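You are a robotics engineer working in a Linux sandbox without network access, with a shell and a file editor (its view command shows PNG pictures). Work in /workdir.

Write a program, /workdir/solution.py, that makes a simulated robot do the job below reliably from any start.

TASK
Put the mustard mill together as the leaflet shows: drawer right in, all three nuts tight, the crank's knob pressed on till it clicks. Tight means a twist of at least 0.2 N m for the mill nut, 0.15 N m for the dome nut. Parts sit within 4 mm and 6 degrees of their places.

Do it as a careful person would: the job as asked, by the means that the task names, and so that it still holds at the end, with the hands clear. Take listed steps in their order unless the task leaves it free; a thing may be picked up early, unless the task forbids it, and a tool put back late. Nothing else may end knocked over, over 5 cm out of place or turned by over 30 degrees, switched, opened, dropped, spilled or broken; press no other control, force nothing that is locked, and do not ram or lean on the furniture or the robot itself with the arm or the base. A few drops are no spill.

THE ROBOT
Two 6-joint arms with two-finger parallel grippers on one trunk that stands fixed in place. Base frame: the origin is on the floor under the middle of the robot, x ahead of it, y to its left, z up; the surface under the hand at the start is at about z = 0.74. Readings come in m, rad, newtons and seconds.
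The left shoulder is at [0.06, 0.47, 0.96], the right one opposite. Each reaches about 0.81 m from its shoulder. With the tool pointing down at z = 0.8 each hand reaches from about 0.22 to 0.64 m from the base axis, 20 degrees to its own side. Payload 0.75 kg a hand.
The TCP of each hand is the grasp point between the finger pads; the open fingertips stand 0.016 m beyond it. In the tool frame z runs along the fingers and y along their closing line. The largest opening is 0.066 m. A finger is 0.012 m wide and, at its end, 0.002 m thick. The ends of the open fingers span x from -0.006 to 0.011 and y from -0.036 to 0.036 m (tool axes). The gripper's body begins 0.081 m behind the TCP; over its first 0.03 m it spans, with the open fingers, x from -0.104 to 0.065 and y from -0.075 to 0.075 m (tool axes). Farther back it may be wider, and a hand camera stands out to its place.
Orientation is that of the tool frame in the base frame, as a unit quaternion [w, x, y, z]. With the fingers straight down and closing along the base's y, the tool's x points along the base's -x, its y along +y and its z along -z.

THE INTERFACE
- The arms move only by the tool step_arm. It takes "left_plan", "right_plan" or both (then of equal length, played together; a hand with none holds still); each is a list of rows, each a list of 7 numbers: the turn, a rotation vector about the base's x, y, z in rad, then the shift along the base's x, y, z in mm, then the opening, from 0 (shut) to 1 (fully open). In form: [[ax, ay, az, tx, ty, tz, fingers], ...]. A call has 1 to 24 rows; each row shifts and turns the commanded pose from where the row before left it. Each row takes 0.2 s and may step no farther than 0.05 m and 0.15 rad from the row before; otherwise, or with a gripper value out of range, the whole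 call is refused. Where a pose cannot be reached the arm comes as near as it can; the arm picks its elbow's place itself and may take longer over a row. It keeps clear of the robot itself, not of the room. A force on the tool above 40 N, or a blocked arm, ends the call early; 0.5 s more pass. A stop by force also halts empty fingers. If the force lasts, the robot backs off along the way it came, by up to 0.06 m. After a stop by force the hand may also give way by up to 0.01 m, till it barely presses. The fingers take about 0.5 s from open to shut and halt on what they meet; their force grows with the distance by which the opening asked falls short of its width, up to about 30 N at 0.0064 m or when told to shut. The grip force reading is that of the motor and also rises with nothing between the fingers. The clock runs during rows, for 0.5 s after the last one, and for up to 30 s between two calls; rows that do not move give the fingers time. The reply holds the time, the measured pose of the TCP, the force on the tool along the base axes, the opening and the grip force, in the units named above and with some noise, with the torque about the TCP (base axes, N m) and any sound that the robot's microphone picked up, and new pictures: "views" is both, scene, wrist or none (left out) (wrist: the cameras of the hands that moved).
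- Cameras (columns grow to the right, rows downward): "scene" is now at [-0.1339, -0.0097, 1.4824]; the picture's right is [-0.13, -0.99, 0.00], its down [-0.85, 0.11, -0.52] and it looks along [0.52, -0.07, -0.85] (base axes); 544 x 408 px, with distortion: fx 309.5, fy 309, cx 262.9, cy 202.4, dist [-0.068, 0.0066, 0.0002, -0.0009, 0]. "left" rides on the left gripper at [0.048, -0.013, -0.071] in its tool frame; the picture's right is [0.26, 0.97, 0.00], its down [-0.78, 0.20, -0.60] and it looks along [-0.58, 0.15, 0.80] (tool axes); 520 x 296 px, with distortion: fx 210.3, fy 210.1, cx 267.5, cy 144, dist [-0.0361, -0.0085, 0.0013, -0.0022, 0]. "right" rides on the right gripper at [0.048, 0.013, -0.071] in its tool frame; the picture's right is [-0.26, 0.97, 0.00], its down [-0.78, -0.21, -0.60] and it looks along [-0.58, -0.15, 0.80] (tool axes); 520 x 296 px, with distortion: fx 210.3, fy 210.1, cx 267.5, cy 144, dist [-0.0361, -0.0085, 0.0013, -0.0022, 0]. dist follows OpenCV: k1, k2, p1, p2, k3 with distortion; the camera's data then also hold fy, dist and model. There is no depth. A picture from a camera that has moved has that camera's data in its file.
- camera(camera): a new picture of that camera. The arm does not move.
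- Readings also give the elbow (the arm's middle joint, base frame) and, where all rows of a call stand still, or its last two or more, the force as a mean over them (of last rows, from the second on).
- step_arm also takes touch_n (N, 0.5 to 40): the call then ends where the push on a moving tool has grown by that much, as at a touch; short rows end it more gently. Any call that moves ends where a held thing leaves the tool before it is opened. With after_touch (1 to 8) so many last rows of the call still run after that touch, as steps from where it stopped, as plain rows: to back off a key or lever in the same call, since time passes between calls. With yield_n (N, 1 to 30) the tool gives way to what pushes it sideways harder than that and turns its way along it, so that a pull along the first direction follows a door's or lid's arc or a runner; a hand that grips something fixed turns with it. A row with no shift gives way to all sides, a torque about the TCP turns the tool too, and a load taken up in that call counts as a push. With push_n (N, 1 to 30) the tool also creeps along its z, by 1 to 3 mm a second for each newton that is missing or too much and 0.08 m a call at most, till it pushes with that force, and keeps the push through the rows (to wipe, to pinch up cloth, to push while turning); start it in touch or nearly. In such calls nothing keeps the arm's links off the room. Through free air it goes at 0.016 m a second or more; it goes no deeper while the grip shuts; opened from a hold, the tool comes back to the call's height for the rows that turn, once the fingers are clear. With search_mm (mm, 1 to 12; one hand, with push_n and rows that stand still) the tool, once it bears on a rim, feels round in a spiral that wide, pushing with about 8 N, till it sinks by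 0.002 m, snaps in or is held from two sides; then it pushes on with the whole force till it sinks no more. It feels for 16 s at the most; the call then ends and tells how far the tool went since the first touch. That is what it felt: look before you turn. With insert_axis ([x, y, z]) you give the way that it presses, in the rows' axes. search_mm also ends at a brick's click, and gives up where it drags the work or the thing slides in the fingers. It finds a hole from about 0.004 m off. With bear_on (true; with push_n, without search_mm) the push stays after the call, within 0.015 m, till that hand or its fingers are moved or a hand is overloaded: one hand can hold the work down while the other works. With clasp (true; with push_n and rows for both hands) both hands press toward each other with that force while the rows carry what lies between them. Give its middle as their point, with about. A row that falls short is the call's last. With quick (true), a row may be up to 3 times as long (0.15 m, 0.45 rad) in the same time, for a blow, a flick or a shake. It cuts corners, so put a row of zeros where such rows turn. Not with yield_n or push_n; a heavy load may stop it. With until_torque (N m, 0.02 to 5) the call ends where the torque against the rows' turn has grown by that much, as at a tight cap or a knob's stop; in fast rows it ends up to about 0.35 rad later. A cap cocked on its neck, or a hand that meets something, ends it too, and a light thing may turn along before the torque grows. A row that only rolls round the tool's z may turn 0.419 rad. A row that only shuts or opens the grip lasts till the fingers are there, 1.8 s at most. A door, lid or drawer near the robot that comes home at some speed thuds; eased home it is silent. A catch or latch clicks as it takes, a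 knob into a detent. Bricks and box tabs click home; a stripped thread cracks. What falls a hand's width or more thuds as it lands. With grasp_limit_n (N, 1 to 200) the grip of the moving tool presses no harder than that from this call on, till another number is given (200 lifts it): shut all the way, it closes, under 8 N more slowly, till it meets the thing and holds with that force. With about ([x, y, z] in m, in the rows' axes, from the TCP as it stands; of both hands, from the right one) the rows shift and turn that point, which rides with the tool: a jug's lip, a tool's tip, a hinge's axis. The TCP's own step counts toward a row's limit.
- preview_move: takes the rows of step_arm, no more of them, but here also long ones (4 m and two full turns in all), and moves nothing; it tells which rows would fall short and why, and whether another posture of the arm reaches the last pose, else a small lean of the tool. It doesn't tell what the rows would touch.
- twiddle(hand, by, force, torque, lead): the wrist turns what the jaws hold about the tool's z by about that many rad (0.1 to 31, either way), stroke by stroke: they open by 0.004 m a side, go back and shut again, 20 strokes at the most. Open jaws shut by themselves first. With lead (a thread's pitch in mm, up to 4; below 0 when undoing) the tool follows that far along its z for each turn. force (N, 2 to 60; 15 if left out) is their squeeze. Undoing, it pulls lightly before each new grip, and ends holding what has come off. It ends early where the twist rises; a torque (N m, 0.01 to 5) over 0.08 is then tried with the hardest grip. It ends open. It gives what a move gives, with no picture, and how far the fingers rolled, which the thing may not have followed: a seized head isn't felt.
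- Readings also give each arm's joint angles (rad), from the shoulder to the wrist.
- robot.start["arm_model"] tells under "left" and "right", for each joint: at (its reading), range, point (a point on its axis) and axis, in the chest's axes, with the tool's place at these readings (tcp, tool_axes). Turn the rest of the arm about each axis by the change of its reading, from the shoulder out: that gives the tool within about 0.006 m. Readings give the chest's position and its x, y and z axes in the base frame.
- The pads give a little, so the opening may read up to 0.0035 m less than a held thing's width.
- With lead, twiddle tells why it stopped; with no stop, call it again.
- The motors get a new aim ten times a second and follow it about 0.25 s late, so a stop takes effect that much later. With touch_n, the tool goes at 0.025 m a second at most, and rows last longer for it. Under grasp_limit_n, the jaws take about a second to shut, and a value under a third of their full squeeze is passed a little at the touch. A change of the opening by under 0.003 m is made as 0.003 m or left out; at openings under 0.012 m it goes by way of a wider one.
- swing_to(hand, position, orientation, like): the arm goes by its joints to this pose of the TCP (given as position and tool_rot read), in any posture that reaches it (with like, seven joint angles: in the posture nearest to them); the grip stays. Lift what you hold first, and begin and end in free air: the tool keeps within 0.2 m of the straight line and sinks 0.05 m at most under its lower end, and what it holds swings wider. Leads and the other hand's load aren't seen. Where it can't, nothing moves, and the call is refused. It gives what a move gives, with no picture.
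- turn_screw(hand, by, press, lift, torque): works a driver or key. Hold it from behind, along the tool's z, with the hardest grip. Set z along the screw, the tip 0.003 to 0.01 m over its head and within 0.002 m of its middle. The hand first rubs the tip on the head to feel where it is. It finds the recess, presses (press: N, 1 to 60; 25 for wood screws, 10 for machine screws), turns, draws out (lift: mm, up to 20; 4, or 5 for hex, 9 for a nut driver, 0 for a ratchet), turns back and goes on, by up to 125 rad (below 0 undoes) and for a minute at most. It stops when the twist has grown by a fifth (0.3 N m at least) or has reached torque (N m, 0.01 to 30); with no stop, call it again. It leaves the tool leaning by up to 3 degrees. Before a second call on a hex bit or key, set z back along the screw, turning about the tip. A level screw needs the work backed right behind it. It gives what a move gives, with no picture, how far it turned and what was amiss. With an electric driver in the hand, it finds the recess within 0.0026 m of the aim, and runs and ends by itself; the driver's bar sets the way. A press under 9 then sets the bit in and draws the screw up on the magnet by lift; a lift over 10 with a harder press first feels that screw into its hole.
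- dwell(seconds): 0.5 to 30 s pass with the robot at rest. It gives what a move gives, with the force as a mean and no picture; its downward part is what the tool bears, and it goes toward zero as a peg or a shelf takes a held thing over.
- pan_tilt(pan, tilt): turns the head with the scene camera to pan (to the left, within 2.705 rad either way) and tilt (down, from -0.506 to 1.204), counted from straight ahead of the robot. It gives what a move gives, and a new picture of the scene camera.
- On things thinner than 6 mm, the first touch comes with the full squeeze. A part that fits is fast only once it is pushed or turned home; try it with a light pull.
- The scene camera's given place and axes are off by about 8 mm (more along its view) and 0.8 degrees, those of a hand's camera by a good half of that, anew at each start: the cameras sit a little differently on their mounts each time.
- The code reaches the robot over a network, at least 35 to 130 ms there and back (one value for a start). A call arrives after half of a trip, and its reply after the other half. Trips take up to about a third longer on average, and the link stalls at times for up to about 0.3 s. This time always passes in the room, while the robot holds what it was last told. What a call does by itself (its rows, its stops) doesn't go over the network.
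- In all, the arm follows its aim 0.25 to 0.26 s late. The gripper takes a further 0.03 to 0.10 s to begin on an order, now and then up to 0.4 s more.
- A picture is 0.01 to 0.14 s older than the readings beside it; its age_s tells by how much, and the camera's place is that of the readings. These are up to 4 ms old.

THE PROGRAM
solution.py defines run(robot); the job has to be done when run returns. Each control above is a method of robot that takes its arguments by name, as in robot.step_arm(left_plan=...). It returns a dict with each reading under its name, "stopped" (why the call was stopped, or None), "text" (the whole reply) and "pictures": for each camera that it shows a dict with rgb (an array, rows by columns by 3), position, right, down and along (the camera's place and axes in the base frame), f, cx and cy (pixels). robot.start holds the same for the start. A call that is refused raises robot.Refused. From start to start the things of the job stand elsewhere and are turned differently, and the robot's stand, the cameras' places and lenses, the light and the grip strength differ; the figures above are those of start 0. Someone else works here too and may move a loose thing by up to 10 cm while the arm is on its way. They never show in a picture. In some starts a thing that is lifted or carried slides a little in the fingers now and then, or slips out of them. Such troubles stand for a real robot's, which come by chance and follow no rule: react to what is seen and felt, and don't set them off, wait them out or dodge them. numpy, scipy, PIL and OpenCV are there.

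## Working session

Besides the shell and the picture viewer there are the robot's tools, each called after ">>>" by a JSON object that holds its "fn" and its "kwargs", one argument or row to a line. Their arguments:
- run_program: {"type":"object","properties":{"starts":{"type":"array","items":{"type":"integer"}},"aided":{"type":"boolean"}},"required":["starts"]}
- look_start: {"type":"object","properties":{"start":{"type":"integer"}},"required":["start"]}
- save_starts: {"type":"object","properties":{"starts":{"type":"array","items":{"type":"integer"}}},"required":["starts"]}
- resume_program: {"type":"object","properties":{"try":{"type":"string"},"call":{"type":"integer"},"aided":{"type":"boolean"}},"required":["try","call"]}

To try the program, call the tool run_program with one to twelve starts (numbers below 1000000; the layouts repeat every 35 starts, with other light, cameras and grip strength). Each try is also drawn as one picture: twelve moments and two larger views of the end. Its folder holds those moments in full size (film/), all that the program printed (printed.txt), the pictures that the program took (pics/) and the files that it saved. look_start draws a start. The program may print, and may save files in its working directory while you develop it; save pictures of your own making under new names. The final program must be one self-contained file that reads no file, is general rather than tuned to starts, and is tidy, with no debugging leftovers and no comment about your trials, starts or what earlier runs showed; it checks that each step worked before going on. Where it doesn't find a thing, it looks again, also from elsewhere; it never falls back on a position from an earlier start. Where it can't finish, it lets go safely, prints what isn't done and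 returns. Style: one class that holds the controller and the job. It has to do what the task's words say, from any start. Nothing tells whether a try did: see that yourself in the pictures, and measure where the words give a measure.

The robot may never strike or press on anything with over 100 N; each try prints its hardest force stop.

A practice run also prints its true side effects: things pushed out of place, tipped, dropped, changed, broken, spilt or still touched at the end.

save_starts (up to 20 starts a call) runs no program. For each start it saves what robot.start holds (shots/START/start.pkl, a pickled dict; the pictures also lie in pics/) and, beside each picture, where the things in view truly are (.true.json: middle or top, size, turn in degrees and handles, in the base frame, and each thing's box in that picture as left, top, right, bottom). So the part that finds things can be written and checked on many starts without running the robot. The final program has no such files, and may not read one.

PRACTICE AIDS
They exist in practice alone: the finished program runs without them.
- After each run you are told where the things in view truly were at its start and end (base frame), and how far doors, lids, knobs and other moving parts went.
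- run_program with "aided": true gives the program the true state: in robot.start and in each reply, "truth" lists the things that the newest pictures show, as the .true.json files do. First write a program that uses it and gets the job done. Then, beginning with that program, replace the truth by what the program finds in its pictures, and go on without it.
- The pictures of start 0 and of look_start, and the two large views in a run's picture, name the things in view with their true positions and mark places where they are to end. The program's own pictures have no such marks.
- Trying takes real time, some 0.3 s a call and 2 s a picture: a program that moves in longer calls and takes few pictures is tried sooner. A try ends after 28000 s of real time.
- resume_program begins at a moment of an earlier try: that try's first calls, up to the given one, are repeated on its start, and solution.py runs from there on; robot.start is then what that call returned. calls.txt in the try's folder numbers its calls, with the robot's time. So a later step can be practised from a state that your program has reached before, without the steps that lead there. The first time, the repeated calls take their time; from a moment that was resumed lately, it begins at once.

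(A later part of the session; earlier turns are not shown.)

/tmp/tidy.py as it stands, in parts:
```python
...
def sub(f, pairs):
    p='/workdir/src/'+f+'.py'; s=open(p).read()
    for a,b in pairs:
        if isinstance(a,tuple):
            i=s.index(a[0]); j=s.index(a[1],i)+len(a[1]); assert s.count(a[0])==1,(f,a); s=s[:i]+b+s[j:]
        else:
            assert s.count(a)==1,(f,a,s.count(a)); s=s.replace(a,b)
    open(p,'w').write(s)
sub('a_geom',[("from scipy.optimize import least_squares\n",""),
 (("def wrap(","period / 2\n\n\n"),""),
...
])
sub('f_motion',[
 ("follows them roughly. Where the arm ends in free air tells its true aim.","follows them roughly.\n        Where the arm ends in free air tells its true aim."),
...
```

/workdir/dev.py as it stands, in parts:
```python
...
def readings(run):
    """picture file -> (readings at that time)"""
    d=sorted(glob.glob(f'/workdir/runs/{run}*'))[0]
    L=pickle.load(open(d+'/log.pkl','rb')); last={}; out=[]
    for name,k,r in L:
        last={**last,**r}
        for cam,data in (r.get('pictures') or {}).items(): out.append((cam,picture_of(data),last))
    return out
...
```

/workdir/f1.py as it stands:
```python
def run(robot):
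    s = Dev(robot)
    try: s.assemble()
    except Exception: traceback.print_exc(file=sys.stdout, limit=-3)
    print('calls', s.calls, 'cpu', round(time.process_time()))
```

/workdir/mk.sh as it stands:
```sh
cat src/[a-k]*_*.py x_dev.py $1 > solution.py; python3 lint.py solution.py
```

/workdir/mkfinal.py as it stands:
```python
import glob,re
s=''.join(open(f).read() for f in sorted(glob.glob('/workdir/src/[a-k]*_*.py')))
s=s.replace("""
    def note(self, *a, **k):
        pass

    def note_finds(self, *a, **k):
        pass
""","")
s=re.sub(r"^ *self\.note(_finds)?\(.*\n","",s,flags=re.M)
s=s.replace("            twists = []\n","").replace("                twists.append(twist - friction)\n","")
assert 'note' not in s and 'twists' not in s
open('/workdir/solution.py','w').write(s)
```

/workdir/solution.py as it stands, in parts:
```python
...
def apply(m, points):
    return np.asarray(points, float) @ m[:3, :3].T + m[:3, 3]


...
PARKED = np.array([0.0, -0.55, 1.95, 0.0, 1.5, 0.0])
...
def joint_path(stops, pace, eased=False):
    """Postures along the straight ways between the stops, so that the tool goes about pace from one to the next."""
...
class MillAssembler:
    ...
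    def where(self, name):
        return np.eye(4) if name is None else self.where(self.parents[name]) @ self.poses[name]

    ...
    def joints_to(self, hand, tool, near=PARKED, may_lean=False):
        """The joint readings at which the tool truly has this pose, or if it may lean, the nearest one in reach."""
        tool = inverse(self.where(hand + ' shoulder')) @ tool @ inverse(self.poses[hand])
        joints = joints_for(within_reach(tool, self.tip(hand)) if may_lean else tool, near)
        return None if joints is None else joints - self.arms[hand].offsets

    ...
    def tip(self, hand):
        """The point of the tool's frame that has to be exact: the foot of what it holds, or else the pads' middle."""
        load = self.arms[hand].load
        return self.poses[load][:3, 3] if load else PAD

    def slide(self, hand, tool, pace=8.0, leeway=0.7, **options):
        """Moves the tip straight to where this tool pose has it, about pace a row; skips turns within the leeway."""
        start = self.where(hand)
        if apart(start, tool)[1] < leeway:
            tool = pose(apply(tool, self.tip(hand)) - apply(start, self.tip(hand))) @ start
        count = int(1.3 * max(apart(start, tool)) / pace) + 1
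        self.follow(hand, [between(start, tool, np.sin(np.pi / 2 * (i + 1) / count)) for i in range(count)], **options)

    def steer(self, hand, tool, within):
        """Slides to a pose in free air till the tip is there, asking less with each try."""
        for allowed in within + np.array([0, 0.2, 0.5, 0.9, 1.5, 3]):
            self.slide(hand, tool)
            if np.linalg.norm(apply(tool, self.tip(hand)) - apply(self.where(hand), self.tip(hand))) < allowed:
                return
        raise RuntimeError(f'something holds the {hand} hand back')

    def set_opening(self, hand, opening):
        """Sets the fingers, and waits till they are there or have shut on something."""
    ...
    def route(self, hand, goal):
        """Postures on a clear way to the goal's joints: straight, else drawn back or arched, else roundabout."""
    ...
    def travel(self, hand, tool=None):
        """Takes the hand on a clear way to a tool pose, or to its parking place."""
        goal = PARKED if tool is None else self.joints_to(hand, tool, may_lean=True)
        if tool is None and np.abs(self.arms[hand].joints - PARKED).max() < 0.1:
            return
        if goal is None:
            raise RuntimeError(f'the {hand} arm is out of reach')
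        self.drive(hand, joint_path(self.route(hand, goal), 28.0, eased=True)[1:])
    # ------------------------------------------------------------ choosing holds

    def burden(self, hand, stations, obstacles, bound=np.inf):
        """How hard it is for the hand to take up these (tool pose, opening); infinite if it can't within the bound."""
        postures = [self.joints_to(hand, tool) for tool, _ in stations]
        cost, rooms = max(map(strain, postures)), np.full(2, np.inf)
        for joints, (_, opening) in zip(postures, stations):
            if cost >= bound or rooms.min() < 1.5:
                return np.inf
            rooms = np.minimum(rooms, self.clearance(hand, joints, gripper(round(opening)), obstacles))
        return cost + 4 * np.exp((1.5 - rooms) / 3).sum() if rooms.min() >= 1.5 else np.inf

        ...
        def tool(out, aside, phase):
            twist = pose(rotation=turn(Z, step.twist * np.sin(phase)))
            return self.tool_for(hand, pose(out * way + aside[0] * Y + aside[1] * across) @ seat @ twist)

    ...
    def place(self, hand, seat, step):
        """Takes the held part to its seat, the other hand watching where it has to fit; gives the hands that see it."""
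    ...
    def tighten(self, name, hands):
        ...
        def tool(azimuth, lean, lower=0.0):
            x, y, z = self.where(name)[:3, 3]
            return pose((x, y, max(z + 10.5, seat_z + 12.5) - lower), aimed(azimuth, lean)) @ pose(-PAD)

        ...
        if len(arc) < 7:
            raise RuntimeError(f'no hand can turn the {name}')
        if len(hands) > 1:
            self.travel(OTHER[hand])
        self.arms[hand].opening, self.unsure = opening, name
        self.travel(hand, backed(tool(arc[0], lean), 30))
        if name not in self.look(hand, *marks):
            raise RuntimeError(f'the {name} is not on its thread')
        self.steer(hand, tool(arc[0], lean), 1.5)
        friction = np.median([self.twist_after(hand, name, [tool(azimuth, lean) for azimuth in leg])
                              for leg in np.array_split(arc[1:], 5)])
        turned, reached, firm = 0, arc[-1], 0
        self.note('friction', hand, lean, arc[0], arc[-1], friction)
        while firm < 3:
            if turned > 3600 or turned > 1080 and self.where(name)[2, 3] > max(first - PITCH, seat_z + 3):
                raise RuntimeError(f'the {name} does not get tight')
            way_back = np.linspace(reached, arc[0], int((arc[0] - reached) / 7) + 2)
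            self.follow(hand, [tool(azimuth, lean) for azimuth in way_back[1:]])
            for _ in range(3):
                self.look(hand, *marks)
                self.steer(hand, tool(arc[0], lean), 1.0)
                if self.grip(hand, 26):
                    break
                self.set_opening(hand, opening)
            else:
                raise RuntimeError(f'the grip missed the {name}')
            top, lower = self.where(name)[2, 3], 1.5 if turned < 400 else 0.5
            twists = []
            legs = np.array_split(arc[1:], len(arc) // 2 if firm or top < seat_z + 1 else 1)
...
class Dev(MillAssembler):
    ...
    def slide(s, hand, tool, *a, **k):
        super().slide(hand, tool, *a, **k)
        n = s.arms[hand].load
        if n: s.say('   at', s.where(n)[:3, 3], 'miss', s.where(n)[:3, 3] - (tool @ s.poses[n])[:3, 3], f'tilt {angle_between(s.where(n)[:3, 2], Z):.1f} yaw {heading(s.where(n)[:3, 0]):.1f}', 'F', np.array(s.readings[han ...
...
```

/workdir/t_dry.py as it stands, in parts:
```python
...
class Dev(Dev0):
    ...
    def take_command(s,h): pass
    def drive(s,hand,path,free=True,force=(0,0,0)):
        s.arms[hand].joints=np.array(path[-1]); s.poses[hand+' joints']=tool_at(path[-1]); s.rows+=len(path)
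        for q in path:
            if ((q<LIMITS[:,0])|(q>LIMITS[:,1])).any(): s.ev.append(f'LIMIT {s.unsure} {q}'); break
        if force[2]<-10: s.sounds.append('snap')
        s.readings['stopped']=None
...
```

```bash
cd /workdir && mkdir -p old/src_v14 && cp src/*.py old/src_v14/ && python3 - <<'EOF'
exec(open('/tmp/tidy.py').read().split("sub('a_geom'")[0])
sub('f_motion',[
(("    def steer(","hand back')\n"),'''    def steer(self, hand, tool, within):
        """Slides to a pose in free air till the tip is within a distance, or one for each axis; asks less each try."""
        for leniency in (0, 0, 0.2, 0.5, 0.9, 1.5, 3, 3):
            miss = apply(tool, self.tip(hand)) - apply(self.where(hand), self.tip(hand))
            if np.linalg.norm(miss / np.add(within, leniency)) < 1:
                return
            self.slide(hand, tool)
        raise RuntimeError(f'something holds the {hand} hand back')
'''),
(('        """Takes the hand on a clear way to a tool pose, or to its parking place."""',"eased=True)[1:])\n"),'''        """Takes the hand on a clear way to a tool pose, or to its parking place.

        An arm that falls short just as its wrist passes through straight sets out once more from there.
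        """
        goal = PARKED if tool is None else self.joints_to(hand, tool, may_lean=True)
        if tool is None and np.abs(self.arms[hand].joints - PARKED).max() < 0.1:
            return
        if goal is None:
            raise RuntimeError(f'the {hand} arm is out of reach')
        for last_try in (False, True):
            path = joint_path(self.route(hand, goal), 28.0, eased=True)
            try:
                return self.drive(hand, path[1:])
            except RuntimeError:
                if last_try or self.readings['stopped'] or abs(self.arms[hand].joints[4]) > 0.15:
                    raise
            self.take_command(hand)
''')])
sub('h_screw',[("self.steer(hand, tool(arc[0], lean), 1.5)","self.steer(hand, tool(arc[0], lean), (1.5, 1.5, 2.5))"),
 ("self.steer(hand, tool(arc[0], lean), 1.0)","self.steer(hand, tool(arc[0], lean), (1.2, 1.2, 2.3))")])
EOF
sh mk.sh f1.py | tail -1 | cut -c1-100; OMP_NUM_THREADS=1 python3 t_dry.py 4 2>&1 | cut -c1-300 | tail -3; python3 mkfinal.py; awk 'length>120 {print FNR": "$0}' solution.py; cp solution.py final_b.py; md5sum solution.py; grep -n "open(\|pickle\|truth\|note\|print(" solution.py; grep -n "#" solution.py | grep -v "# ------" | cut -c1-150
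```

```text
4 [560 -17] 3530 nopost drawer|arc r50:125|arc l50:110|CRANK l mill 9.7 pick 36/45 place -57/45|lead l70,0:11/10|arc r50:95|lead l45,0:20/40|lead r45,-15:23/22|press r[30, 25]:4.6 21s OK
0210ee85296657d8de72ef28f238b7df  solution.py
2017:                print(f'Trouble: {trouble}.')
2028:            print('The mustard mill is put together.')
2031:            print(f"Stopped, as {trouble}. Not done: {', '.join(undone)}.")
128:# points and tangents sample the edges. An edge with the normals of its two faces shows only as an outline.
129:# flanks are turned surfaces, whose outline depends on the view; blocks (convex) and lathes are the solids.
298:# lens is (fx, fy, cx, cy, k1, k2, p1, p2); given is the camera's pose as the robot reckons it
350:# view: the shape's pose in the camera's frame; doubt: its covariance; match: the share of edges that were found
538:# Each mass has its joint, its place and its kg.
540:LEAST_TURN = np.array([0.6, 0.8, 1.2, 2.5, 2.0, 4.0]) / 1000  # rad; a joint is not turned back for less
541:STIFFNESS = np.array([350.0, 400.0, 300.0, 125.0, 150.0, 11.0])  # N m per rad
643:# The mill's frame lies on the board under the mill's axis, with x away from the drawer's side and z up.
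644:# A part's frame lies in the middle of its foot; the drawer's on its panel's back, with x into the mill.
718:# tool: the tool's pose in the part's frame; width: the part's between the pads; cost: how poor a hold it is;
719:# firm: whether the part can be pushed home in it
721:# twins: the motions that take the part into itself; rests: how it may lie on a flat top, turned any way
769:# A part goes to one of its seats against the way. From the distance clear on it is free of the mill; at the gates
770:# it can catch, and is then turned by up to the twist either way. The seats are on the thing named last.
790:# The parts, the most striking first, and for each nut the height and the twist in N m at which it is tight.
794:# The crank's azimuth in the leaflet, and while the left hand keeps it from turning with its nut.
796:# The robot's trunk and shoulders, in the base frame.
802:# The leaflet's corners, on its stand.
812:# camera: its pose over the board; hands: their solids there at the time
814:# At every second pixel of a view: its likeness to each colour, and the depth and colour of the things known.
817:# Lightness, warmth and greenness of a tone, and those of each colour as it looks from afar, with their spreads.
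984:# The hold of this number lies on the part as taken at the pick, and as listed on the twin that goes to the seat.
1201:                    return  # the fingers slid round a tight nut
1374:                continue  # the camera would touch the part
```

>>> {"fn": "run_program", "kwargs": {
  "starts": [126,127,128,129,130,132,133,134,135,137,138,139],
  "aided": false
}}

```text
start 126: the program ran to its end; ended at 2144 s after 1302 calls; force stops 0; side effects: none; picture: runs/052_start126/film.png
truly, at the start (base frame, m): mill drawer middle [0.421, 0.145, 0.766], turned 94.0 degrees; grinding ring middle [0.356, -0.012, 0.761], turned -81.0 degrees; grinding cone middle [0.554, -0.179, 0.809], turned -72.0 degrees; brass hopper middle [0.592, 0.211, 0.773], turned -68.0 degrees; black pillar middle [0.785, -0.283, 0.769], turned 69.0 degrees; black pillar middle [0.587, -0.119, 0.777], turned 165.0 degrees; mill bridge middle [0.51, 0.273, 0.76], turned -90.0 degrees; red crank middle [0.383, 0.303, 0.761], turned -116.0 degrees; mill nut middle [0.476, -0.19, 0.755], turned 82.0 degrees; mill nut middle [0.467, -0.311, 0.755], turned -31.0 degrees; dome nut middle [0.343, -0.251, 0.757], turned 166.0 degrees; crank knob middle [0.379, -0.3, 0.761], turned -73.0 degrees; mill work board middle [0.49, -0.017, 0.752], turned -90.0 degrees; mill body middle [0.532, -0.017, 0.821], turned -90.0 degrees
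truly, at the end (base frame, m): mill drawer middle [0.536, -0.017, 0.778], turned -90.0 degrees; grinding ring middle [0.561, -0.018, 0.82], turned 10.0 degrees; grinding cone middle [0.56, -0.017, 0.86], turned -43.0 degrees; brass hopper middle [0.561, -0.018, 0.84], turned -127.0 degrees; black pillar middle [0.56, 0.036, 0.844], turned 145.0 degrees; black pillar middle [0.561, -0.072, 0.844], turned 167.0 degrees; mill bridge middle [0.56, -0.018, 0.878], turned -90.0 degrees; red crank middle [0.559, -0.056, 0.914], turned -91.0 degrees; mill nut middle [0.561, 0.036, 0.89], turned 49.0 degrees; mill nut middle [0.56, -0.072, 0.89], turned -108.0 degrees; dome nut middle [0.56, -0.017, 0.921], turned -136.0 degrees; crank knob middle [0.558, -0.095, 0.928], turned 176.0 degrees
Trouble: the right arm stopped in row 5 (right hand): the held thing left the tool; the commanded pose is now the measured one.
The mustard mill is put together.

start 127: the program ran to its end; ended at 2053 s after 1214 calls; force stops 0; side effects: none; picture: runs/052_start127/film.png
truly, at the start (base frame, m): mill drawer middle [0.414, 0.133, 0.766], turned -90.0 degrees; grinding ring middle [0.534, -0.237, 0.761], turned 5.0 degrees; grinding cone middle [0.633, -0.365, 0.809], turned -116.0 degrees; brass hopper middle [0.575, 0.148, 0.773], turned -90.0 degrees; black pillar middle [0.644, -0.202, 0.777], turned 62.0 degrees; black pillar middle [0.711, -0.272, 0.769], turned 86.0 degrees; mill bridge middle [0.51, 0.273, 0.76], turned -90.0 degrees; red crank middle [0.421, 0.314, 0.765], turned -164.0 degrees; mill nut middle [0.456, -0.162, 0.755], turned 179.0 degrees; mill nut middle [0.46, -0.269, 0.755], turned -10.0 degrees; dome nut middle [0.403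, -0.108, 0.757], turned -30.0 degrees; crank knob middle [0.365, -0.269, 0.761], turned 48.0 degrees; mill work board middle [0.49, -0.017, 0.752], turned -90.0 degrees; mill body middle [0.532, -0.017, 0.821], turned -90.0 degrees
truly, at the end (base frame, m): mill drawer middle [0.537, -0.015, 0.778], turned -89.0 degrees; grinding ring middle [0.561, -0.014, 0.82], turned -52.0 degrees; grinding cone middle [0.561, -0.014, 0.86], turned 77.0 degrees; brass hopper middle [0.561, -0.015, 0.84], turned -73.0 degrees; black pillar middle [0.563, -0.068, 0.844], turned 92.0 degrees; black pillar middle [0.56, 0.039, 0.844], turned 150.0 degrees; mill bridge middle [0.562, -0.015, 0.878], turned -88.0 degrees; red crank middle [0.561, -0.053, 0.914], turned -90.0 degrees; mill nut middle [0.56, 0.039, 0.89], turned -155.0 degrees; mill nut middle [0.562, -0.069, 0.89], turned 60.0 degrees; dome nut middle [0.561, -0.014, 0.921], turned 142.0 degrees; crank knob middle [0.561, -0.092, 0.928], turned -164.0 degrees
The mustard mill is put together.

start 128: the program ran to its end; ended at 2345 s after 1480 calls; force stops 0; side effects: none; picture: runs/052_start128/film.png
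truly, at the start (base frame, m): mill drawer middle [0.414, 0.133, 0.766], turned -90.0 degrees; grinding ring middle [0.365, -0.123, 0.761], turned 38.0 degrees; grinding cone middle [0.386, -0.016, 0.809], turned 42.0 degrees; brass hopper middle [0.603, 0.21, 0.773], turned 162.0 degrees; black pillar middle [0.591, -0.128, 0.777], turned 99.0 degrees; black pillar middle [0.578, -0.176, 0.777], turned -159.0 degrees; mill bridge middle [0.51, 0.273, 0.76], turned -90.0 degrees; red crank middle [0.436, 0.255, 0.768], turned -118.0 degrees; mill nut middle [0.504, -0.207, 0.755], turned -120.0 degrees; mill nut middle [0.546, -0.288, 0.755], turned -140.0 degrees; dome nut middle [0.448, -0.26, 0.757], turned -86.0 degrees; crank knob middle [0.363, -0.284, 0.761], turned -57.0 degrees; mill work board middle [0.49, -0.017, 0.752], turned -90.0 degrees; mill body middle [0.532, -0.017, 0.821], turned -90.0 degrees
truly, at the end (base frame, m): mill drawer middle [0.536, -0.018, 0.778], turned -89.0 degrees; grinding ring middle [0.561, -0.018, 0.82], turned 6.0 degrees; grinding cone middle [0.561, -0.017, 0.86], turned 78.0 degrees; brass hopper middle [0.561, -0.019, 0.84], turned 101.0 degrees; black pillar middle [0.561, 0.036, 0.844], turned -180.0 degrees; black pillar middle [0.561, -0.072, 0.844], turned -146.0 degrees; mill bridge middle [0.561, -0.018, 0.878], turned -90.0 degrees; red crank middle [0.561, -0.056, 0.914], turned -90.0 degrees; mill nut middle [0.561, 0.036, 0.89], turned -179.0 degrees; mill nut middle [0.56, -0.072, 0.89], turned 175.0 degrees; dome nut middle [0.561, -0.017, 0.921], turned -66.0 degrees; crank knob middle [0.561, -0.095, 0.928], turned -131.0 degrees
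Trouble: the left arm stopped in row 5 (left hand): the held thing left the tool; the commanded pose is now the measured one.
Trouble: the mill nut 2 is not where it was.
Trouble: the left arm fell short.
The mustard mill is put together.

start 129: the program ran to its end; ended at 2210 s after 1202 calls; force stops 0; side effects: none; picture: runs/052_start129/film.png
truly, at the start (base frame, m): mill drawer middle [0.367, 0.098, 0.766], turned 111.0 degrees; grinding ring middle [0.326, -0.329, 0.761], turned -64.0 degrees; grinding cone middle [0.333, -0.145, 0.809], turned 11.0 degrees; brass hopper middle [0.542, 0.144, 0.773], turned 92.0 degrees; black pillar middle [0.562, -0.248, 0.777], turned -136.0 degrees; black pillar middle [0.554, -0.168, 0.777], turned -172.0 degrees; mill bridge middle [0.46, 0.223, 0.76], turned -90.0 degrees; red crank middle [0.33, 0.234, 0.761], turned 91.0 degrees; mill nut middle [0.428, -0.242, 0.755], turned -162.0 degrees; mill nut middle [0.483, -0.35, 0.755], turned -115.0 degrees; dome nut middle [0.393, -0.317, 0.757], turned 128.0 degrees; crank knob middle [0.321, -0.412, 0.761], turned 18.0 degrees; mill work board middle [0.44, -0.067, 0.752], turned -90.0 degrees; mill body middle [0.482, -0.067, 0.821], turned -90.0 degrees
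truly, at the end (base frame, m): mill drawer middle [0.486, -0.067, 0.778], turned -90.0 degrees; grinding ring middle [0.51, -0.068, 0.82], turned -1.0 degrees; grinding cone middle [0.51, -0.067, 0.86], turned 75.0 degrees; brass hopper middle [0.509, -0.069, 0.84], turned 29.0 degrees; black pillar middle [0.51, -0.121, 0.844], turned -120.0 degrees; black pillar middle [0.51, -0.014, 0.844], turned -103.0 degrees; mill bridge middle [0.51, -0.068, 0.878], turned -90.0 degrees; red crank middle [0.509, -0.106, 0.914], turned -92.0 degrees; mill nut middle [0.51, -0.014, 0.89], turned 164.0 degrees; mill nut middle [0.51, -0.122, 0.89], turned -157.0 degrees; dome nut middle [0.51, -0.067, 0.921], turned -101.0 degrees; crank knob middle [0.507, -0.145, 0.928], turned -152.0 degrees
The mustard mill is put together.

start 130: the program ran to its end; ended at 2029 s after 1174 calls; force stops 0; side effects: none; picture: runs/052_start130/film.png
truly, at the start (base frame, m): mill drawer middle [0.414, 0.133, 0.766], turned -90.0 degrees; grinding ring middle [0.373, 0.037, 0.761], turned 154.0 degrees; grinding cone middle [0.442, -0.197, 0.809], turned -31.0 degrees; brass hopper middle [0.575, 0.148, 0.773], turned -90.0 degrees; black pillar middle [0.587, -0.21, 0.777], turned 72.0 degrees; black pillar middle [0.615, -0.165, 0.777], turned 91.0 degrees; mill bridge middle [0.51, 0.273, 0.76], turned -90.0 degrees; red crank middle [0.421, 0.222, 0.761], turned 26.0 degrees; mill nut middle [0.487, -0.266, 0.755], turned -47.0 degrees; mill nut middle [0.536, -0.297, 0.755], turned 177.0 degrees; dome nut middle [0.405, -0.138, 0.757], turned -21.0 degrees; crank knob middle [0.35, -0.28, 0.761], turned 59.0 degrees; mill work board middle [0.49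, -0.017, 0.752], turned -90.0 degrees; mill body middle [0.532, -0.017, 0.821], turned -90.0 degrees
truly, at the end (base frame, m): mill drawer middle [0.535, -0.017, 0.778], turned -89.0 degrees; grinding ring middle [0.56, -0.017, 0.82], turned -158.0 degrees; grinding cone middle [0.56, -0.017, 0.86], turned 16.0 degrees; brass hopper middle [0.56, -0.017, 0.84], turned -61.0 degrees; black pillar middle [0.56, -0.071, 0.844], turned 86.0 degrees; black pillar middle [0.56, 0.037, 0.844], turned 93.0 degrees; mill bridge middle [0.56, -0.017, 0.878], turned -90.0 degrees; red crank middle [0.559, -0.055, 0.914], turned -91.0 degrees; mill nut middle [0.56, -0.071, 0.89], turned 15.0 degrees; mill nut middle [0.56, 0.037, 0.89], turned 113.0 degrees; dome nut middle [0.56, -0.017, 0.921], turned 138.0 degrees; crank knob middle [0.558, -0.095, 0.928], turned -123.0 degrees
Trouble: the crank is not seen in the hand.
The mustard mill is put together.

start 132: the program ran to its end; ended at 2017 s after 1254 calls; force stops 0; side effects: none; picture: runs/052_start132/film.png
truly, at the start (base frame, m): mill drawer middle [0.422, 0.139, 0.766], turned -2.0 degrees; grinding ring middle [0.386, 0.014, 0.761], turned -36.0 degrees; grinding cone middle [0.405, -0.069, 0.809], turned -31.0 degrees; brass hopper middle [0.598, 0.144, 0.773], turned -3.0 degrees; black pillar middle [0.639, -0.238, 0.777], turned -25.0 degrees; black pillar middle [0.602, -0.177, 0.777], turned 14.0 degrees; mill bridge middle [0.51, 0.273, 0.76], turned -90.0 degrees; red crank middle [0.351, 0.293, 0.761], turned -80.0 degrees; mill nut middle [0.552, -0.286, 0.755], turned -81.0 degrees; mill nut middle [0.582, -0.365, 0.755], turned 87.0 degrees; dome nut middle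 [0.411, -0.21, 0.757], turned 3.0 degrees; crank knob middle [0.381, -0.344, 0.761], turned 18.0 degrees; mill work board middle [0.49, -0.017, 0.752], turned -90.0 degrees; mill body middle [0.532, -0.017, 0.821], turned -90.0 degrees; mustard mill leaflet middle [0.775, 0.102, 0.873], turned -93.0 degrees
truly, at the end (base frame, m): mill drawer middle [0.538, -0.013, 0.778], turned -88.0 degrees; grinding ring middle [0.563, -0.013, 0.82], turned 55.0 degrees; grinding cone middle [0.562, -0.012, 0.86], turned -41.0 degrees; brass hopper middle [0.562, -0.012, 0.84], turned 12.0 degrees; black pillar middle [0.564, -0.067, 0.844], turned 8.0 degrees; black pillar middle [0.56, 0.041, 0.844], turned 46.0 degrees; mill bridge middle [0.562, -0.012, 0.878], turned -88.0 degrees; red crank middle [0.563, -0.05, 0.914], turned -89.0 degrees; mill nut middle [0.56, 0.041, 0.89], turned -129.0 degrees; mill nut middle [0.564, -0.067, 0.89], turned 39.0 degrees; dome nut middle [0.562, -0.012, 0.921], turned 71.0 degrees; crank knob middle [0.564, -0.09, 0.928], turned -135.0 degrees
The mustard mill is put together.

start 133: the program ran to its end; ended at 582 s after 299 calls; force stops 13, the hardest at 40 N; side effects: mill drawer is still touched; picture: runs/052_start133/film.png
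truly, at the start (base frame, m): mill drawer middle [0.414, 0.133, 0.766], turned -90.0 degrees; grinding ring middle [0.393, 0.003, 0.761], turned 72.0 degrees; grinding cone middle [0.387, -0.076, 0.809], turned 68.0 degrees; brass hopper middle [0.59, 0.144, 0.773], turned 163.0 degrees; black pillar middle [0.576, -0.283, 0.777], turned 1.0 degrees; black pillar middle [0.627, -0.296, 0.777], turned -166.0 degrees; mill bridge middle [0.51, 0.273, 0.76], turned -90.0 degrees; red crank middle [0.434, 0.332, 0.764], turned -96.0 degrees; mill nut middle [0.535, -0.188, 0.755], turned -154.0 degrees; mill nut middle [0.537, -0.321, 0.755], turned 5.0 degrees; dome nut middle [0.381, -0.232, 0.757], turned 80.0 degrees; crank knob middle [0.472, -0.359, 0.761], turned -54.0 degrees; mill work board middle [0.49, -0.017, 0.752], turned -90.0 degrees; mill body middle [0.532, -0.017, 0.821], turned -90.0 degrees
truly, at the end (base frame, m): mill drawer middle [0.394, 0.106, 0.814], turned -57.0 degrees; grinding ring middle [0.394, 0.003, 0.761], turned 71.0 degrees; grinding cone middle [0.501, -0.166, 0.811], turned 64.0 degrees; brass hopper middle [0.59, 0.144, 0.773], turned 163.0 degrees; black pillar middle [0.576, -0.283, 0.777], turned 1.0 degrees; black pillar middle [0.627, -0.296, 0.777], turned -166.0 degrees; mill bridge middle [0.51, 0.273, 0.76], turned -90.0 degrees; red crank middle [0.434, 0.332, 0.764], turned -96.0 degrees; mill nut middle [0.535, -0.188, 0.755], turned -154.0 degrees; mill nut middle [0.538, -0.321, 0.755], turned 5.0 degrees; crank knob middle [0.472, -0.359, 0.761], turned -54.0 degrees; mill work board middle [0.49, -0.017, 0.752], turned -90.0 degrees; mill body middle [0.533, -0.017, 0.821], turned -90.0 degrees; mustard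 mill leaflet middle [0.789, -0.062, 0.873], turned -89.0 degrees
): the force on the tool passed its limit at 40 N (the readings are from after the stop); the commanded pose is now the measured one.
Trouble: the right arm stopped in row 4 (right hand): the force on the tool passed its limit at 40 N (the readings are from after the stop); the commanded pose is now the measured one.
Trouble: the right arm stopped in row 14 (right hand): the force on the tool passed its limit at 40 N (the readings are from after the stop); the commanded pose is now the measured one.
Trouble: the right arm stopped in row 15 (right hand): the force on the tool passed its limit at 40 N (the readings are from after the stop); the commanded pose is now the measured one.
Trouble: the right arm stopped in row 6 (right hand): the force on the tool passed its limit at 40 N (the readings are from after the stop); the commanded pose is now the measured one.
Trouble: the right arm stopped in row 3 (right hand): the force on the tool passed its limit at 40 N (the readings are from after the stop); the commanded pose is now the measured one.
Stopped, as the trouble lasts. Not done: drawer, hopper, crank, bridge, ring, knob, mill nut 1, mill nut 2, cone, pillar 1, pillar 2, dome nut.
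Trouble: the right arm stopped in row 6 (right hand): the force on the tool passed its limit at 40 N (the readings are from after the stop); the commanded pose is now the measured one.
Trouble: the right arm stopped in row 6 (right hand): the force on the tool passed its limit at 40 N (the readings are from after the stop); the commanded pose is now the measured one.
Trouble: the right arm stopped in row 6 (right hand): the force on the tool passed its limit at 40 N (the readings are from after the stop); the commanded pose is now the measured one.
Trouble: the right arm stopped in row 3 (right hand): the force on the tool passed its limit at 40 N (the readings are from after the stop); the commanded pose is now the measured one.
Trouble: the right arm stopped in row 6 (right hand): the force on the tool passed its limit at 40 N (the readings are from after the stop); the commanded pose is now the measured one.
Trouble: the right arm stopped in row 3 (right hand): the force on the tool passed its limit at 40 N (the readings are from after the stop); the commanded pose is now the measured one.
Trouble: the right arm stopped in row 6 (right hand): the force on the tool passed its limit at 40 N (the readings are from after the stop); the commanded pose is now the measured one.

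start 134: the program ran to its end; ended at 2154 s after 1354 calls; force stops 0; side effects: none; picture: runs/052_start134/film.png
truly, at the start (base frame, m): mill drawer middle [0.387, 0.13, 0.766], turned 145.0 degrees; grinding ring middle [0.369, -0.165, 0.761], turned -15.0 degrees; grinding cone middle [0.355, -0.291, 0.809], turned -91.0 degrees; brass hopper middle [0.596, 0.233, 0.773], turned -25.0 degrees; black pillar middle [0.696, -0.309, 0.769], turned -162.0 degrees; black pillar middle [0.594, -0.206, 0.777], turned 110.0 degrees; mill bridge middle [0.51, 0.223, 0.76], turned -90.0 degrees; red crank middle [0.367, 0.265, 0.761], turned -111.0 degrees; mill nut middle [0.459, -0.351, 0.755], turned 48.0 degrees; mill nut middle [0.551, -0.378, 0.755], turned -156.0 degrees; dome nut middle [0.424, -0.26, 0.757], turned -172.0 degrees; crank knob middle [0.415, -0.372, 0.765], turned -90.0 degrees; mill work board middle [0.49, -0.067, 0.752], turned -90.0 degrees; mill body middle [0.532, -0.067, 0.821], turned -90.0 degrees
truly, at the end (base frame, m): mill drawer middle [0.536, -0.066, 0.778], turned -90.0 degrees; grinding ring middle [0.561, -0.066, 0.82], turned 19.0 degrees; grinding cone middle [0.561, -0.066, 0.861], turned -104.0 degrees; brass hopper middle [0.561, -0.065, 0.84], turned -35.0 degrees; black pillar middle [0.561, -0.013, 0.844], turned -88.0 degrees; black pillar middle [0.56, -0.121, 0.844], turned 126.0 degrees; mill bridge middle [0.56, -0.067, 0.878], turned -90.0 degrees; red crank middle [0.56, -0.105, 0.914], turned -91.0 degrees; mill nut middle [0.56, -0.013, 0.89], turned -152.0 degrees; mill nut middle [0.56, -0.121, 0.89], turned 170.0 degrees; dome nut middle [0.561, -0.066, 0.921], turned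 -114.0 degrees; crank knob middle [0.558, -0.144, 0.928], turned 12.0 degrees
Trouble: the right arm has no clear way.
Trouble: the mill nut 2 is not where it was.
The mustard mill is put together.

start 135: the program ran to its end; ended at 2168 s after 1298 calls; force stops 1, the hardest at 40 N; side effects: none; picture: runs/052_start135/film.png
truly, at the start (base frame, m): mill drawer middle [0.414, 0.133, 0.766], turned -90.0 degrees; grinding ring middle [0.363, 0.005, 0.761], turned -41.0 degrees; grinding cone middle [0.377, -0.078, 0.809], turned 70.0 degrees; brass hopper middle [0.575, 0.148, 0.773], turned -90.0 degrees; black pillar middle [0.714, -0.278, 0.769], turned -116.0 degrees; black pillar middle [0.668, -0.176, 0.765], turned -16.0 degrees; mill bridge middle [0.51, 0.273, 0.76], turned -90.0 degrees; red crank middle [0.431, 0.244, 0.768], turned -60.0 degrees; mill nut middle [0.541, -0.26, 0.755], turned -159.0 degrees; mill nut middle [0.507, -0.334, 0.755], turned -169.0 degrees; dome nut middle [0.417, -0.158, 0.757], turned 136.0 degrees; crank knob middle [0.372, -0.313, 0.761], turned 1.0 degrees; mill work board middle [0.49, -0.017, 0.752], turned -90.0 degrees; mill body middle [0.532, -0.017, 0.821], turned -90.0 degrees
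truly, at the end (base frame, m): mill drawer middle [0.535, -0.018, 0.778], turned -90.0 degrees; grinding ring middle [0.561, -0.019, 0.82], turned 62.0 degrees; grinding cone middle [0.56, -0.018, 0.86], turned 75.0 degrees; brass hopper middle [0.561, -0.019, 0.84], turned -64.0 degrees; black pillar middle [0.56, -0.072, 0.844], turned -71.0 degrees; black pillar middle [0.561, 0.035, 0.844], turned -122.0 degrees; mill bridge middle [0.56, -0.018, 0.878], turned -91.0 degrees; red crank middle [0.558, -0.056, 0.914], turned -93.0 degrees; mill nut middle [0.559, -0.072, 0.89], turned 150.0 degrees; mill nut middle [0.561, 0.036, 0.89], turned 111.0 degrees; dome nut middle [0.56, -0.018, 0.921], turned -136.0 degrees; crank knob middle [0.556, -0.096, 0.928], turned -125.0 degrees
Trouble: the right arm stopped in row 1 (right hand): the force on the tool passed its limit at 40 N (the readings are from after the stop); the commanded pose is now the measured one.
The mustard mill is put together.

start 137: the program ran to its end; ended at 2152 s after 1243 calls; force stops 1, the hardest at 40 N; side effects: none; picture: runs/052_start137/film.png
truly, at the start (base frame, m): mill drawer middle [0.314, 0.133, 0.766], turned -90.0 degrees; grinding ring middle [0.285, 0.029, 0.761], turned -179.0 degrees; grinding cone middle [0.433, -0.187, 0.809], turned 125.0 degrees; brass hopper middle [0.482, 0.2, 0.773], turned -5.0 degrees; black pillar middle [0.529, -0.215, 0.777], turned 72.0 degrees; black pillar middle [0.5, -0.298, 0.777], turned -58.0 degrees; mill bridge middle [0.41, 0.273, 0.76], turned -90.0 degrees; red crank middle [0.324, 0.277, 0.766], turned -146.0 degrees; mill nut middle [0.379, -0.227, 0.755], turned 80.0 degrees; mill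 nut middle [0.469, -0.337, 0.755], turned -172.0 degrees; dome nut middle [0.284, -0.255, 0.757], turned -109.0 degrees; crank knob middle [0.346, -0.365, 0.761], turned 104.0 degrees; mill body middle [0.432, -0.017, 0.821], turned -90.0 degrees; mill work board middle [0.39, -0.017, 0.752], turned -90.0 degrees; mustard mill leaflet middle [0.699, -0.065, 0.873], turned -101.0 degrees
truly, at the end (base frame, m): mill drawer middle [0.437, -0.017, 0.778], turned -90.0 degrees; grinding ring middle [0.462, -0.016, 0.82], turned 61.0 degrees; grinding cone middle [0.461, -0.016, 0.861], turned 16.0 degrees; brass hopper middle [0.461, -0.016, 0.84], turned -92.0 degrees; black pillar middle [0.461, 0.037, 0.844], turned 162.0 degrees; black pillar middle [0.462, -0.071, 0.844], turned 61.0 degrees; mill bridge middle [0.461, -0.017, 0.878], turned 90.0 degrees; red crank middle [0.46, -0.055, 0.914], turned -92.0 degrees; mill nut middle [0.461, -0.071, 0.89], turned -10.0 degrees; mill nut middle [0.461, 0.037, 0.89], turned 148.0 degrees; dome nut middle [0.461, -0.017, 0.921], turned -34.0 degrees; crank knob middle [0.459, -0.095, 0.928], turned -154.0 degrees
Trouble: the left arm stopped in row 4 (left hand): the force on the tool passed its limit at 40 N (the readings are from after the stop); the commanded pose is now the measured one.
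Trouble: the left arm stopped in row 5 (left hand): the held thing left the tool; the commanded pose is now the measured one.
The mustard mill is put together.

start 138: the program ran to its end; ended at 2221 s after 1262 calls; force stops 0; side effects: none; picture: runs/052_start138/film.png
truly, at the start (base frame, m): mill drawer middle [0.433, 0.128, 0.766], turned -82.0 degrees; grinding ring middle [0.376, -0.052, 0.761], turned -28.0 degrees; grinding cone middle [0.572, -0.336, 0.809], turned 27.0 degrees; brass hopper middle [0.609, 0.28, 0.773], turned 111.0 degrees; black pillar middle [0.639, -0.164, 0.777], turned 19.0 degrees; black pillar middle [0.76, -0.3, 0.769], turned 90.0 degrees; mill bridge middle [0.51, 0.273, 0.76], turned -90.0 degrees; red crank middle [0.374, 0.268, 0.764], turned 116.0 degrees; mill nut middle [0.48, -0.309, 0.755], turned 179.0 degrees; mill nut middle [0.463, -0.361, 0.755], turned 173.0 degrees; dome nut middle [0.428, -0.277, 0.757], turned 8.0 degrees; crank knob middle [0.375, -0.349, 0.761], turned 19.0 degrees; mill work board middle [0.49, -0.017, 0.752], turned -90.0 degrees; mill body middle [0.532, -0.017, 0.821], turned -90.0 degrees
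truly, at the end (base frame, m): mill drawer middle [0.536, -0.018, 0.778], turned -90.0 degrees; grinding ring middle [0.56, -0.017, 0.82], turned -147.0 degrees; grinding cone middle [0.56, -0.016, 0.86], turned 75.0 degrees; brass hopper middle [0.56, -0.017, 0.84], turned 35.0 degrees; black pillar middle [0.56, -0.071, 0.844], turned 50.0 degrees; black pillar middle [0.56, 0.038, 0.844], turned -149.0 degrees; mill bridge middle [0.56, -0.017, 0.878], turned -90.0 degrees; red crank middle [0.559, -0.055, 0.914], turned -92.0 degrees; mill nut middle [0.56, 0.037, 0.89], turned 85.0 degrees; mill nut middle [0.56, -0.071, 0.89], turned 105.0 degrees; dome nut middle [0.56, -0.016, 0.921], turned 4.0 degrees; crank knob middle [0.557, -0.094, 0.928], turned -153.0 degrees
Trouble: the right arm stopped in row 5 (right hand): the held thing left the tool; the commanded pose is now the measured one.
Trouble: the right arm stopped in row 5 (right hand): the held thing left the tool; the commanded pose is now the measured one.
Trouble: the grip missed the crank.
The mustard mill is put together.

start 139: the program ran to its end; ended at 2056 s after 1282 calls; force stops 0; side effects: none; picture: runs/052_start139/film.png
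truly, at the start (base frame, m): mill drawer middle [0.398, 0.177, 0.766], turned 42.0 degrees; grinding ring middle [0.388, -0.196, 0.761], turned -171.0 degrees; grinding cone middle [0.376, -0.301, 0.809], turned 105.0 degrees; brass hopper middle [0.61, 0.129, 0.773], turned -89.0 degrees; black pillar middle [0.581, -0.182, 0.777], turned 45.0 degrees; black pillar middle [0.619, -0.294, 0.777], turned -138.0 degrees; mill bridge middle [0.51, 0.273, 0.76], turned -90.0 degrees; red crank middle [0.368, 0.32, 0.761], turned 80.0 degrees; mill nut middle [0.545, -0.24, 0.755], turned 3.0 degrees; mill nut middle [0.524, -0.36, 0.755], turned -143.0 degrees; dome nut middle [0.415, -0.252, 0.757], turned -90.0 degrees; crank knob middle [0.47, -0.285, 0.761], turned -8.0 degrees; mill work board middle [0.49, -0.017, 0.752], turned -90.0 degrees; mill body middle [0.532, -0.017, 0.821], turned -90.0 degrees
truly, at the end (base frame, m): mill drawer middle [0.536, -0.015, 0.778], turned -89.0 degrees; grinding ring middle [0.562, -0.015, 0.82], turned -110.0 degrees; grinding cone middle [0.561, -0.015, 0.86], turned -42.0 degrees; brass hopper middle [0.561, -0.015, 0.84], turned -72.0 degrees; black pillar middle [0.56, 0.039, 0.844], turned 120.0 degrees; black pillar middle [0.561, -0.069, 0.844], turned -18.0 degrees; mill bridge middle [0.561, -0.015, 0.878], turned -89.0 degrees; red crank middle [0.561, -0.054, 0.914], turned -90.0 degrees; mill nut middle [0.56, 0.038, 0.89], turned -63.0 degrees; mill nut middle [0.561, -0.07, 0.89], turned 168.0 degrees; dome nut middle [0.561, -0.015, 0.921], turned 147.0 degrees; crank knob middle [0.561, -0.093, 0.928], turned -123.0 degrees
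Trouble: the dome nut is not where it was.
The mustard mill is put together.
```

```bash
cd /workdir && md5sum solution.py final_b.py && ls runs/052_start133 && cat runs/052_start133/printed.txt | cut -c1-220 | head -60 && ls runs/052_start133/pics | wc -l
```

```text
0210ee85296657d8de72ef28f238b7df  solution.py
0210ee85296657d8de72ef28f238b7df  final_b.py
calls.txt
film
film.png
pics
printed.txt
solution.py
Trouble: the drawer is not where it was.
Trouble: the left arm stopped in row 3 (left hand): the force on the tool passed its limit at 40 N (the readings are from after the stop); the commanded pose is now the measured one.
Trouble: the right arm stopped in row 4 (right hand): the force on the tool passed its limit at 40 N (the readings are from after the stop); the commanded pose is now the measured one.
Trouble: the right arm stopped in row 14 (right hand): the force on the tool passed its limit at 40 N (the readings are from after the stop); the commanded pose is now the measured one.
Trouble: the right arm stopped in row 15 (right hand): the force on the tool passed its limit at 40 N (the readings are from after the stop); the commanded pose is now the measured one.
Trouble: the right arm stopped in row 6 (right hand): the force on the tool passed its limit at 40 N (the readings are from after the stop); the commanded pose is now the measured one.
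Trouble: the right arm stopped in row 3 (right hand): the force on the tool passed its limit at 40 N (the readings are from after the stop); the commanded pose is now the measured one.
Stopped, as the trouble lasts. Not done: drawer, hopper, crank, bridge, ring, knob, mill nut 1, mill nut 2, cone, pillar 1, pillar 2, dome nut.
Trouble: the right arm stopped in row 6 (right hand): the force on the tool passed its limit at 40 N (the readings are from after the stop); the commanded pose is now the measured one.
Trouble: the right arm stopped in row 6 (right hand): the force on the tool passed its limit at 40 N (the readings are from after the stop); the commanded pose is now the measured one.
Trouble: the right arm stopped in row 6 (right hand): the force on the tool passed its limit at 40 N (the readings are from after the stop); the commanded pose is now the measured one.
Trouble: the right arm stopped in row 3 (right hand): the force on the tool passed its limit at 40 N (the readings are from after the stop); the commanded pose is now the measured one.
Trouble: the right arm stopped in row 6 (right hand): the force on the tool passed its limit at 40 N (the readings are from after the stop); the commanded pose is now the measured one.
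Trouble: the right arm stopped in row 3 (right hand): the force on the tool passed its limit at 40 N (the readings are from after the stop); the commanded pose is now the measured one.
Trouble: the right arm stopped in row 6 (right hand): the force on the tool passed its limit at 40 N (the readings are from after the stop); the commanded pose is now the measured one.
168
```

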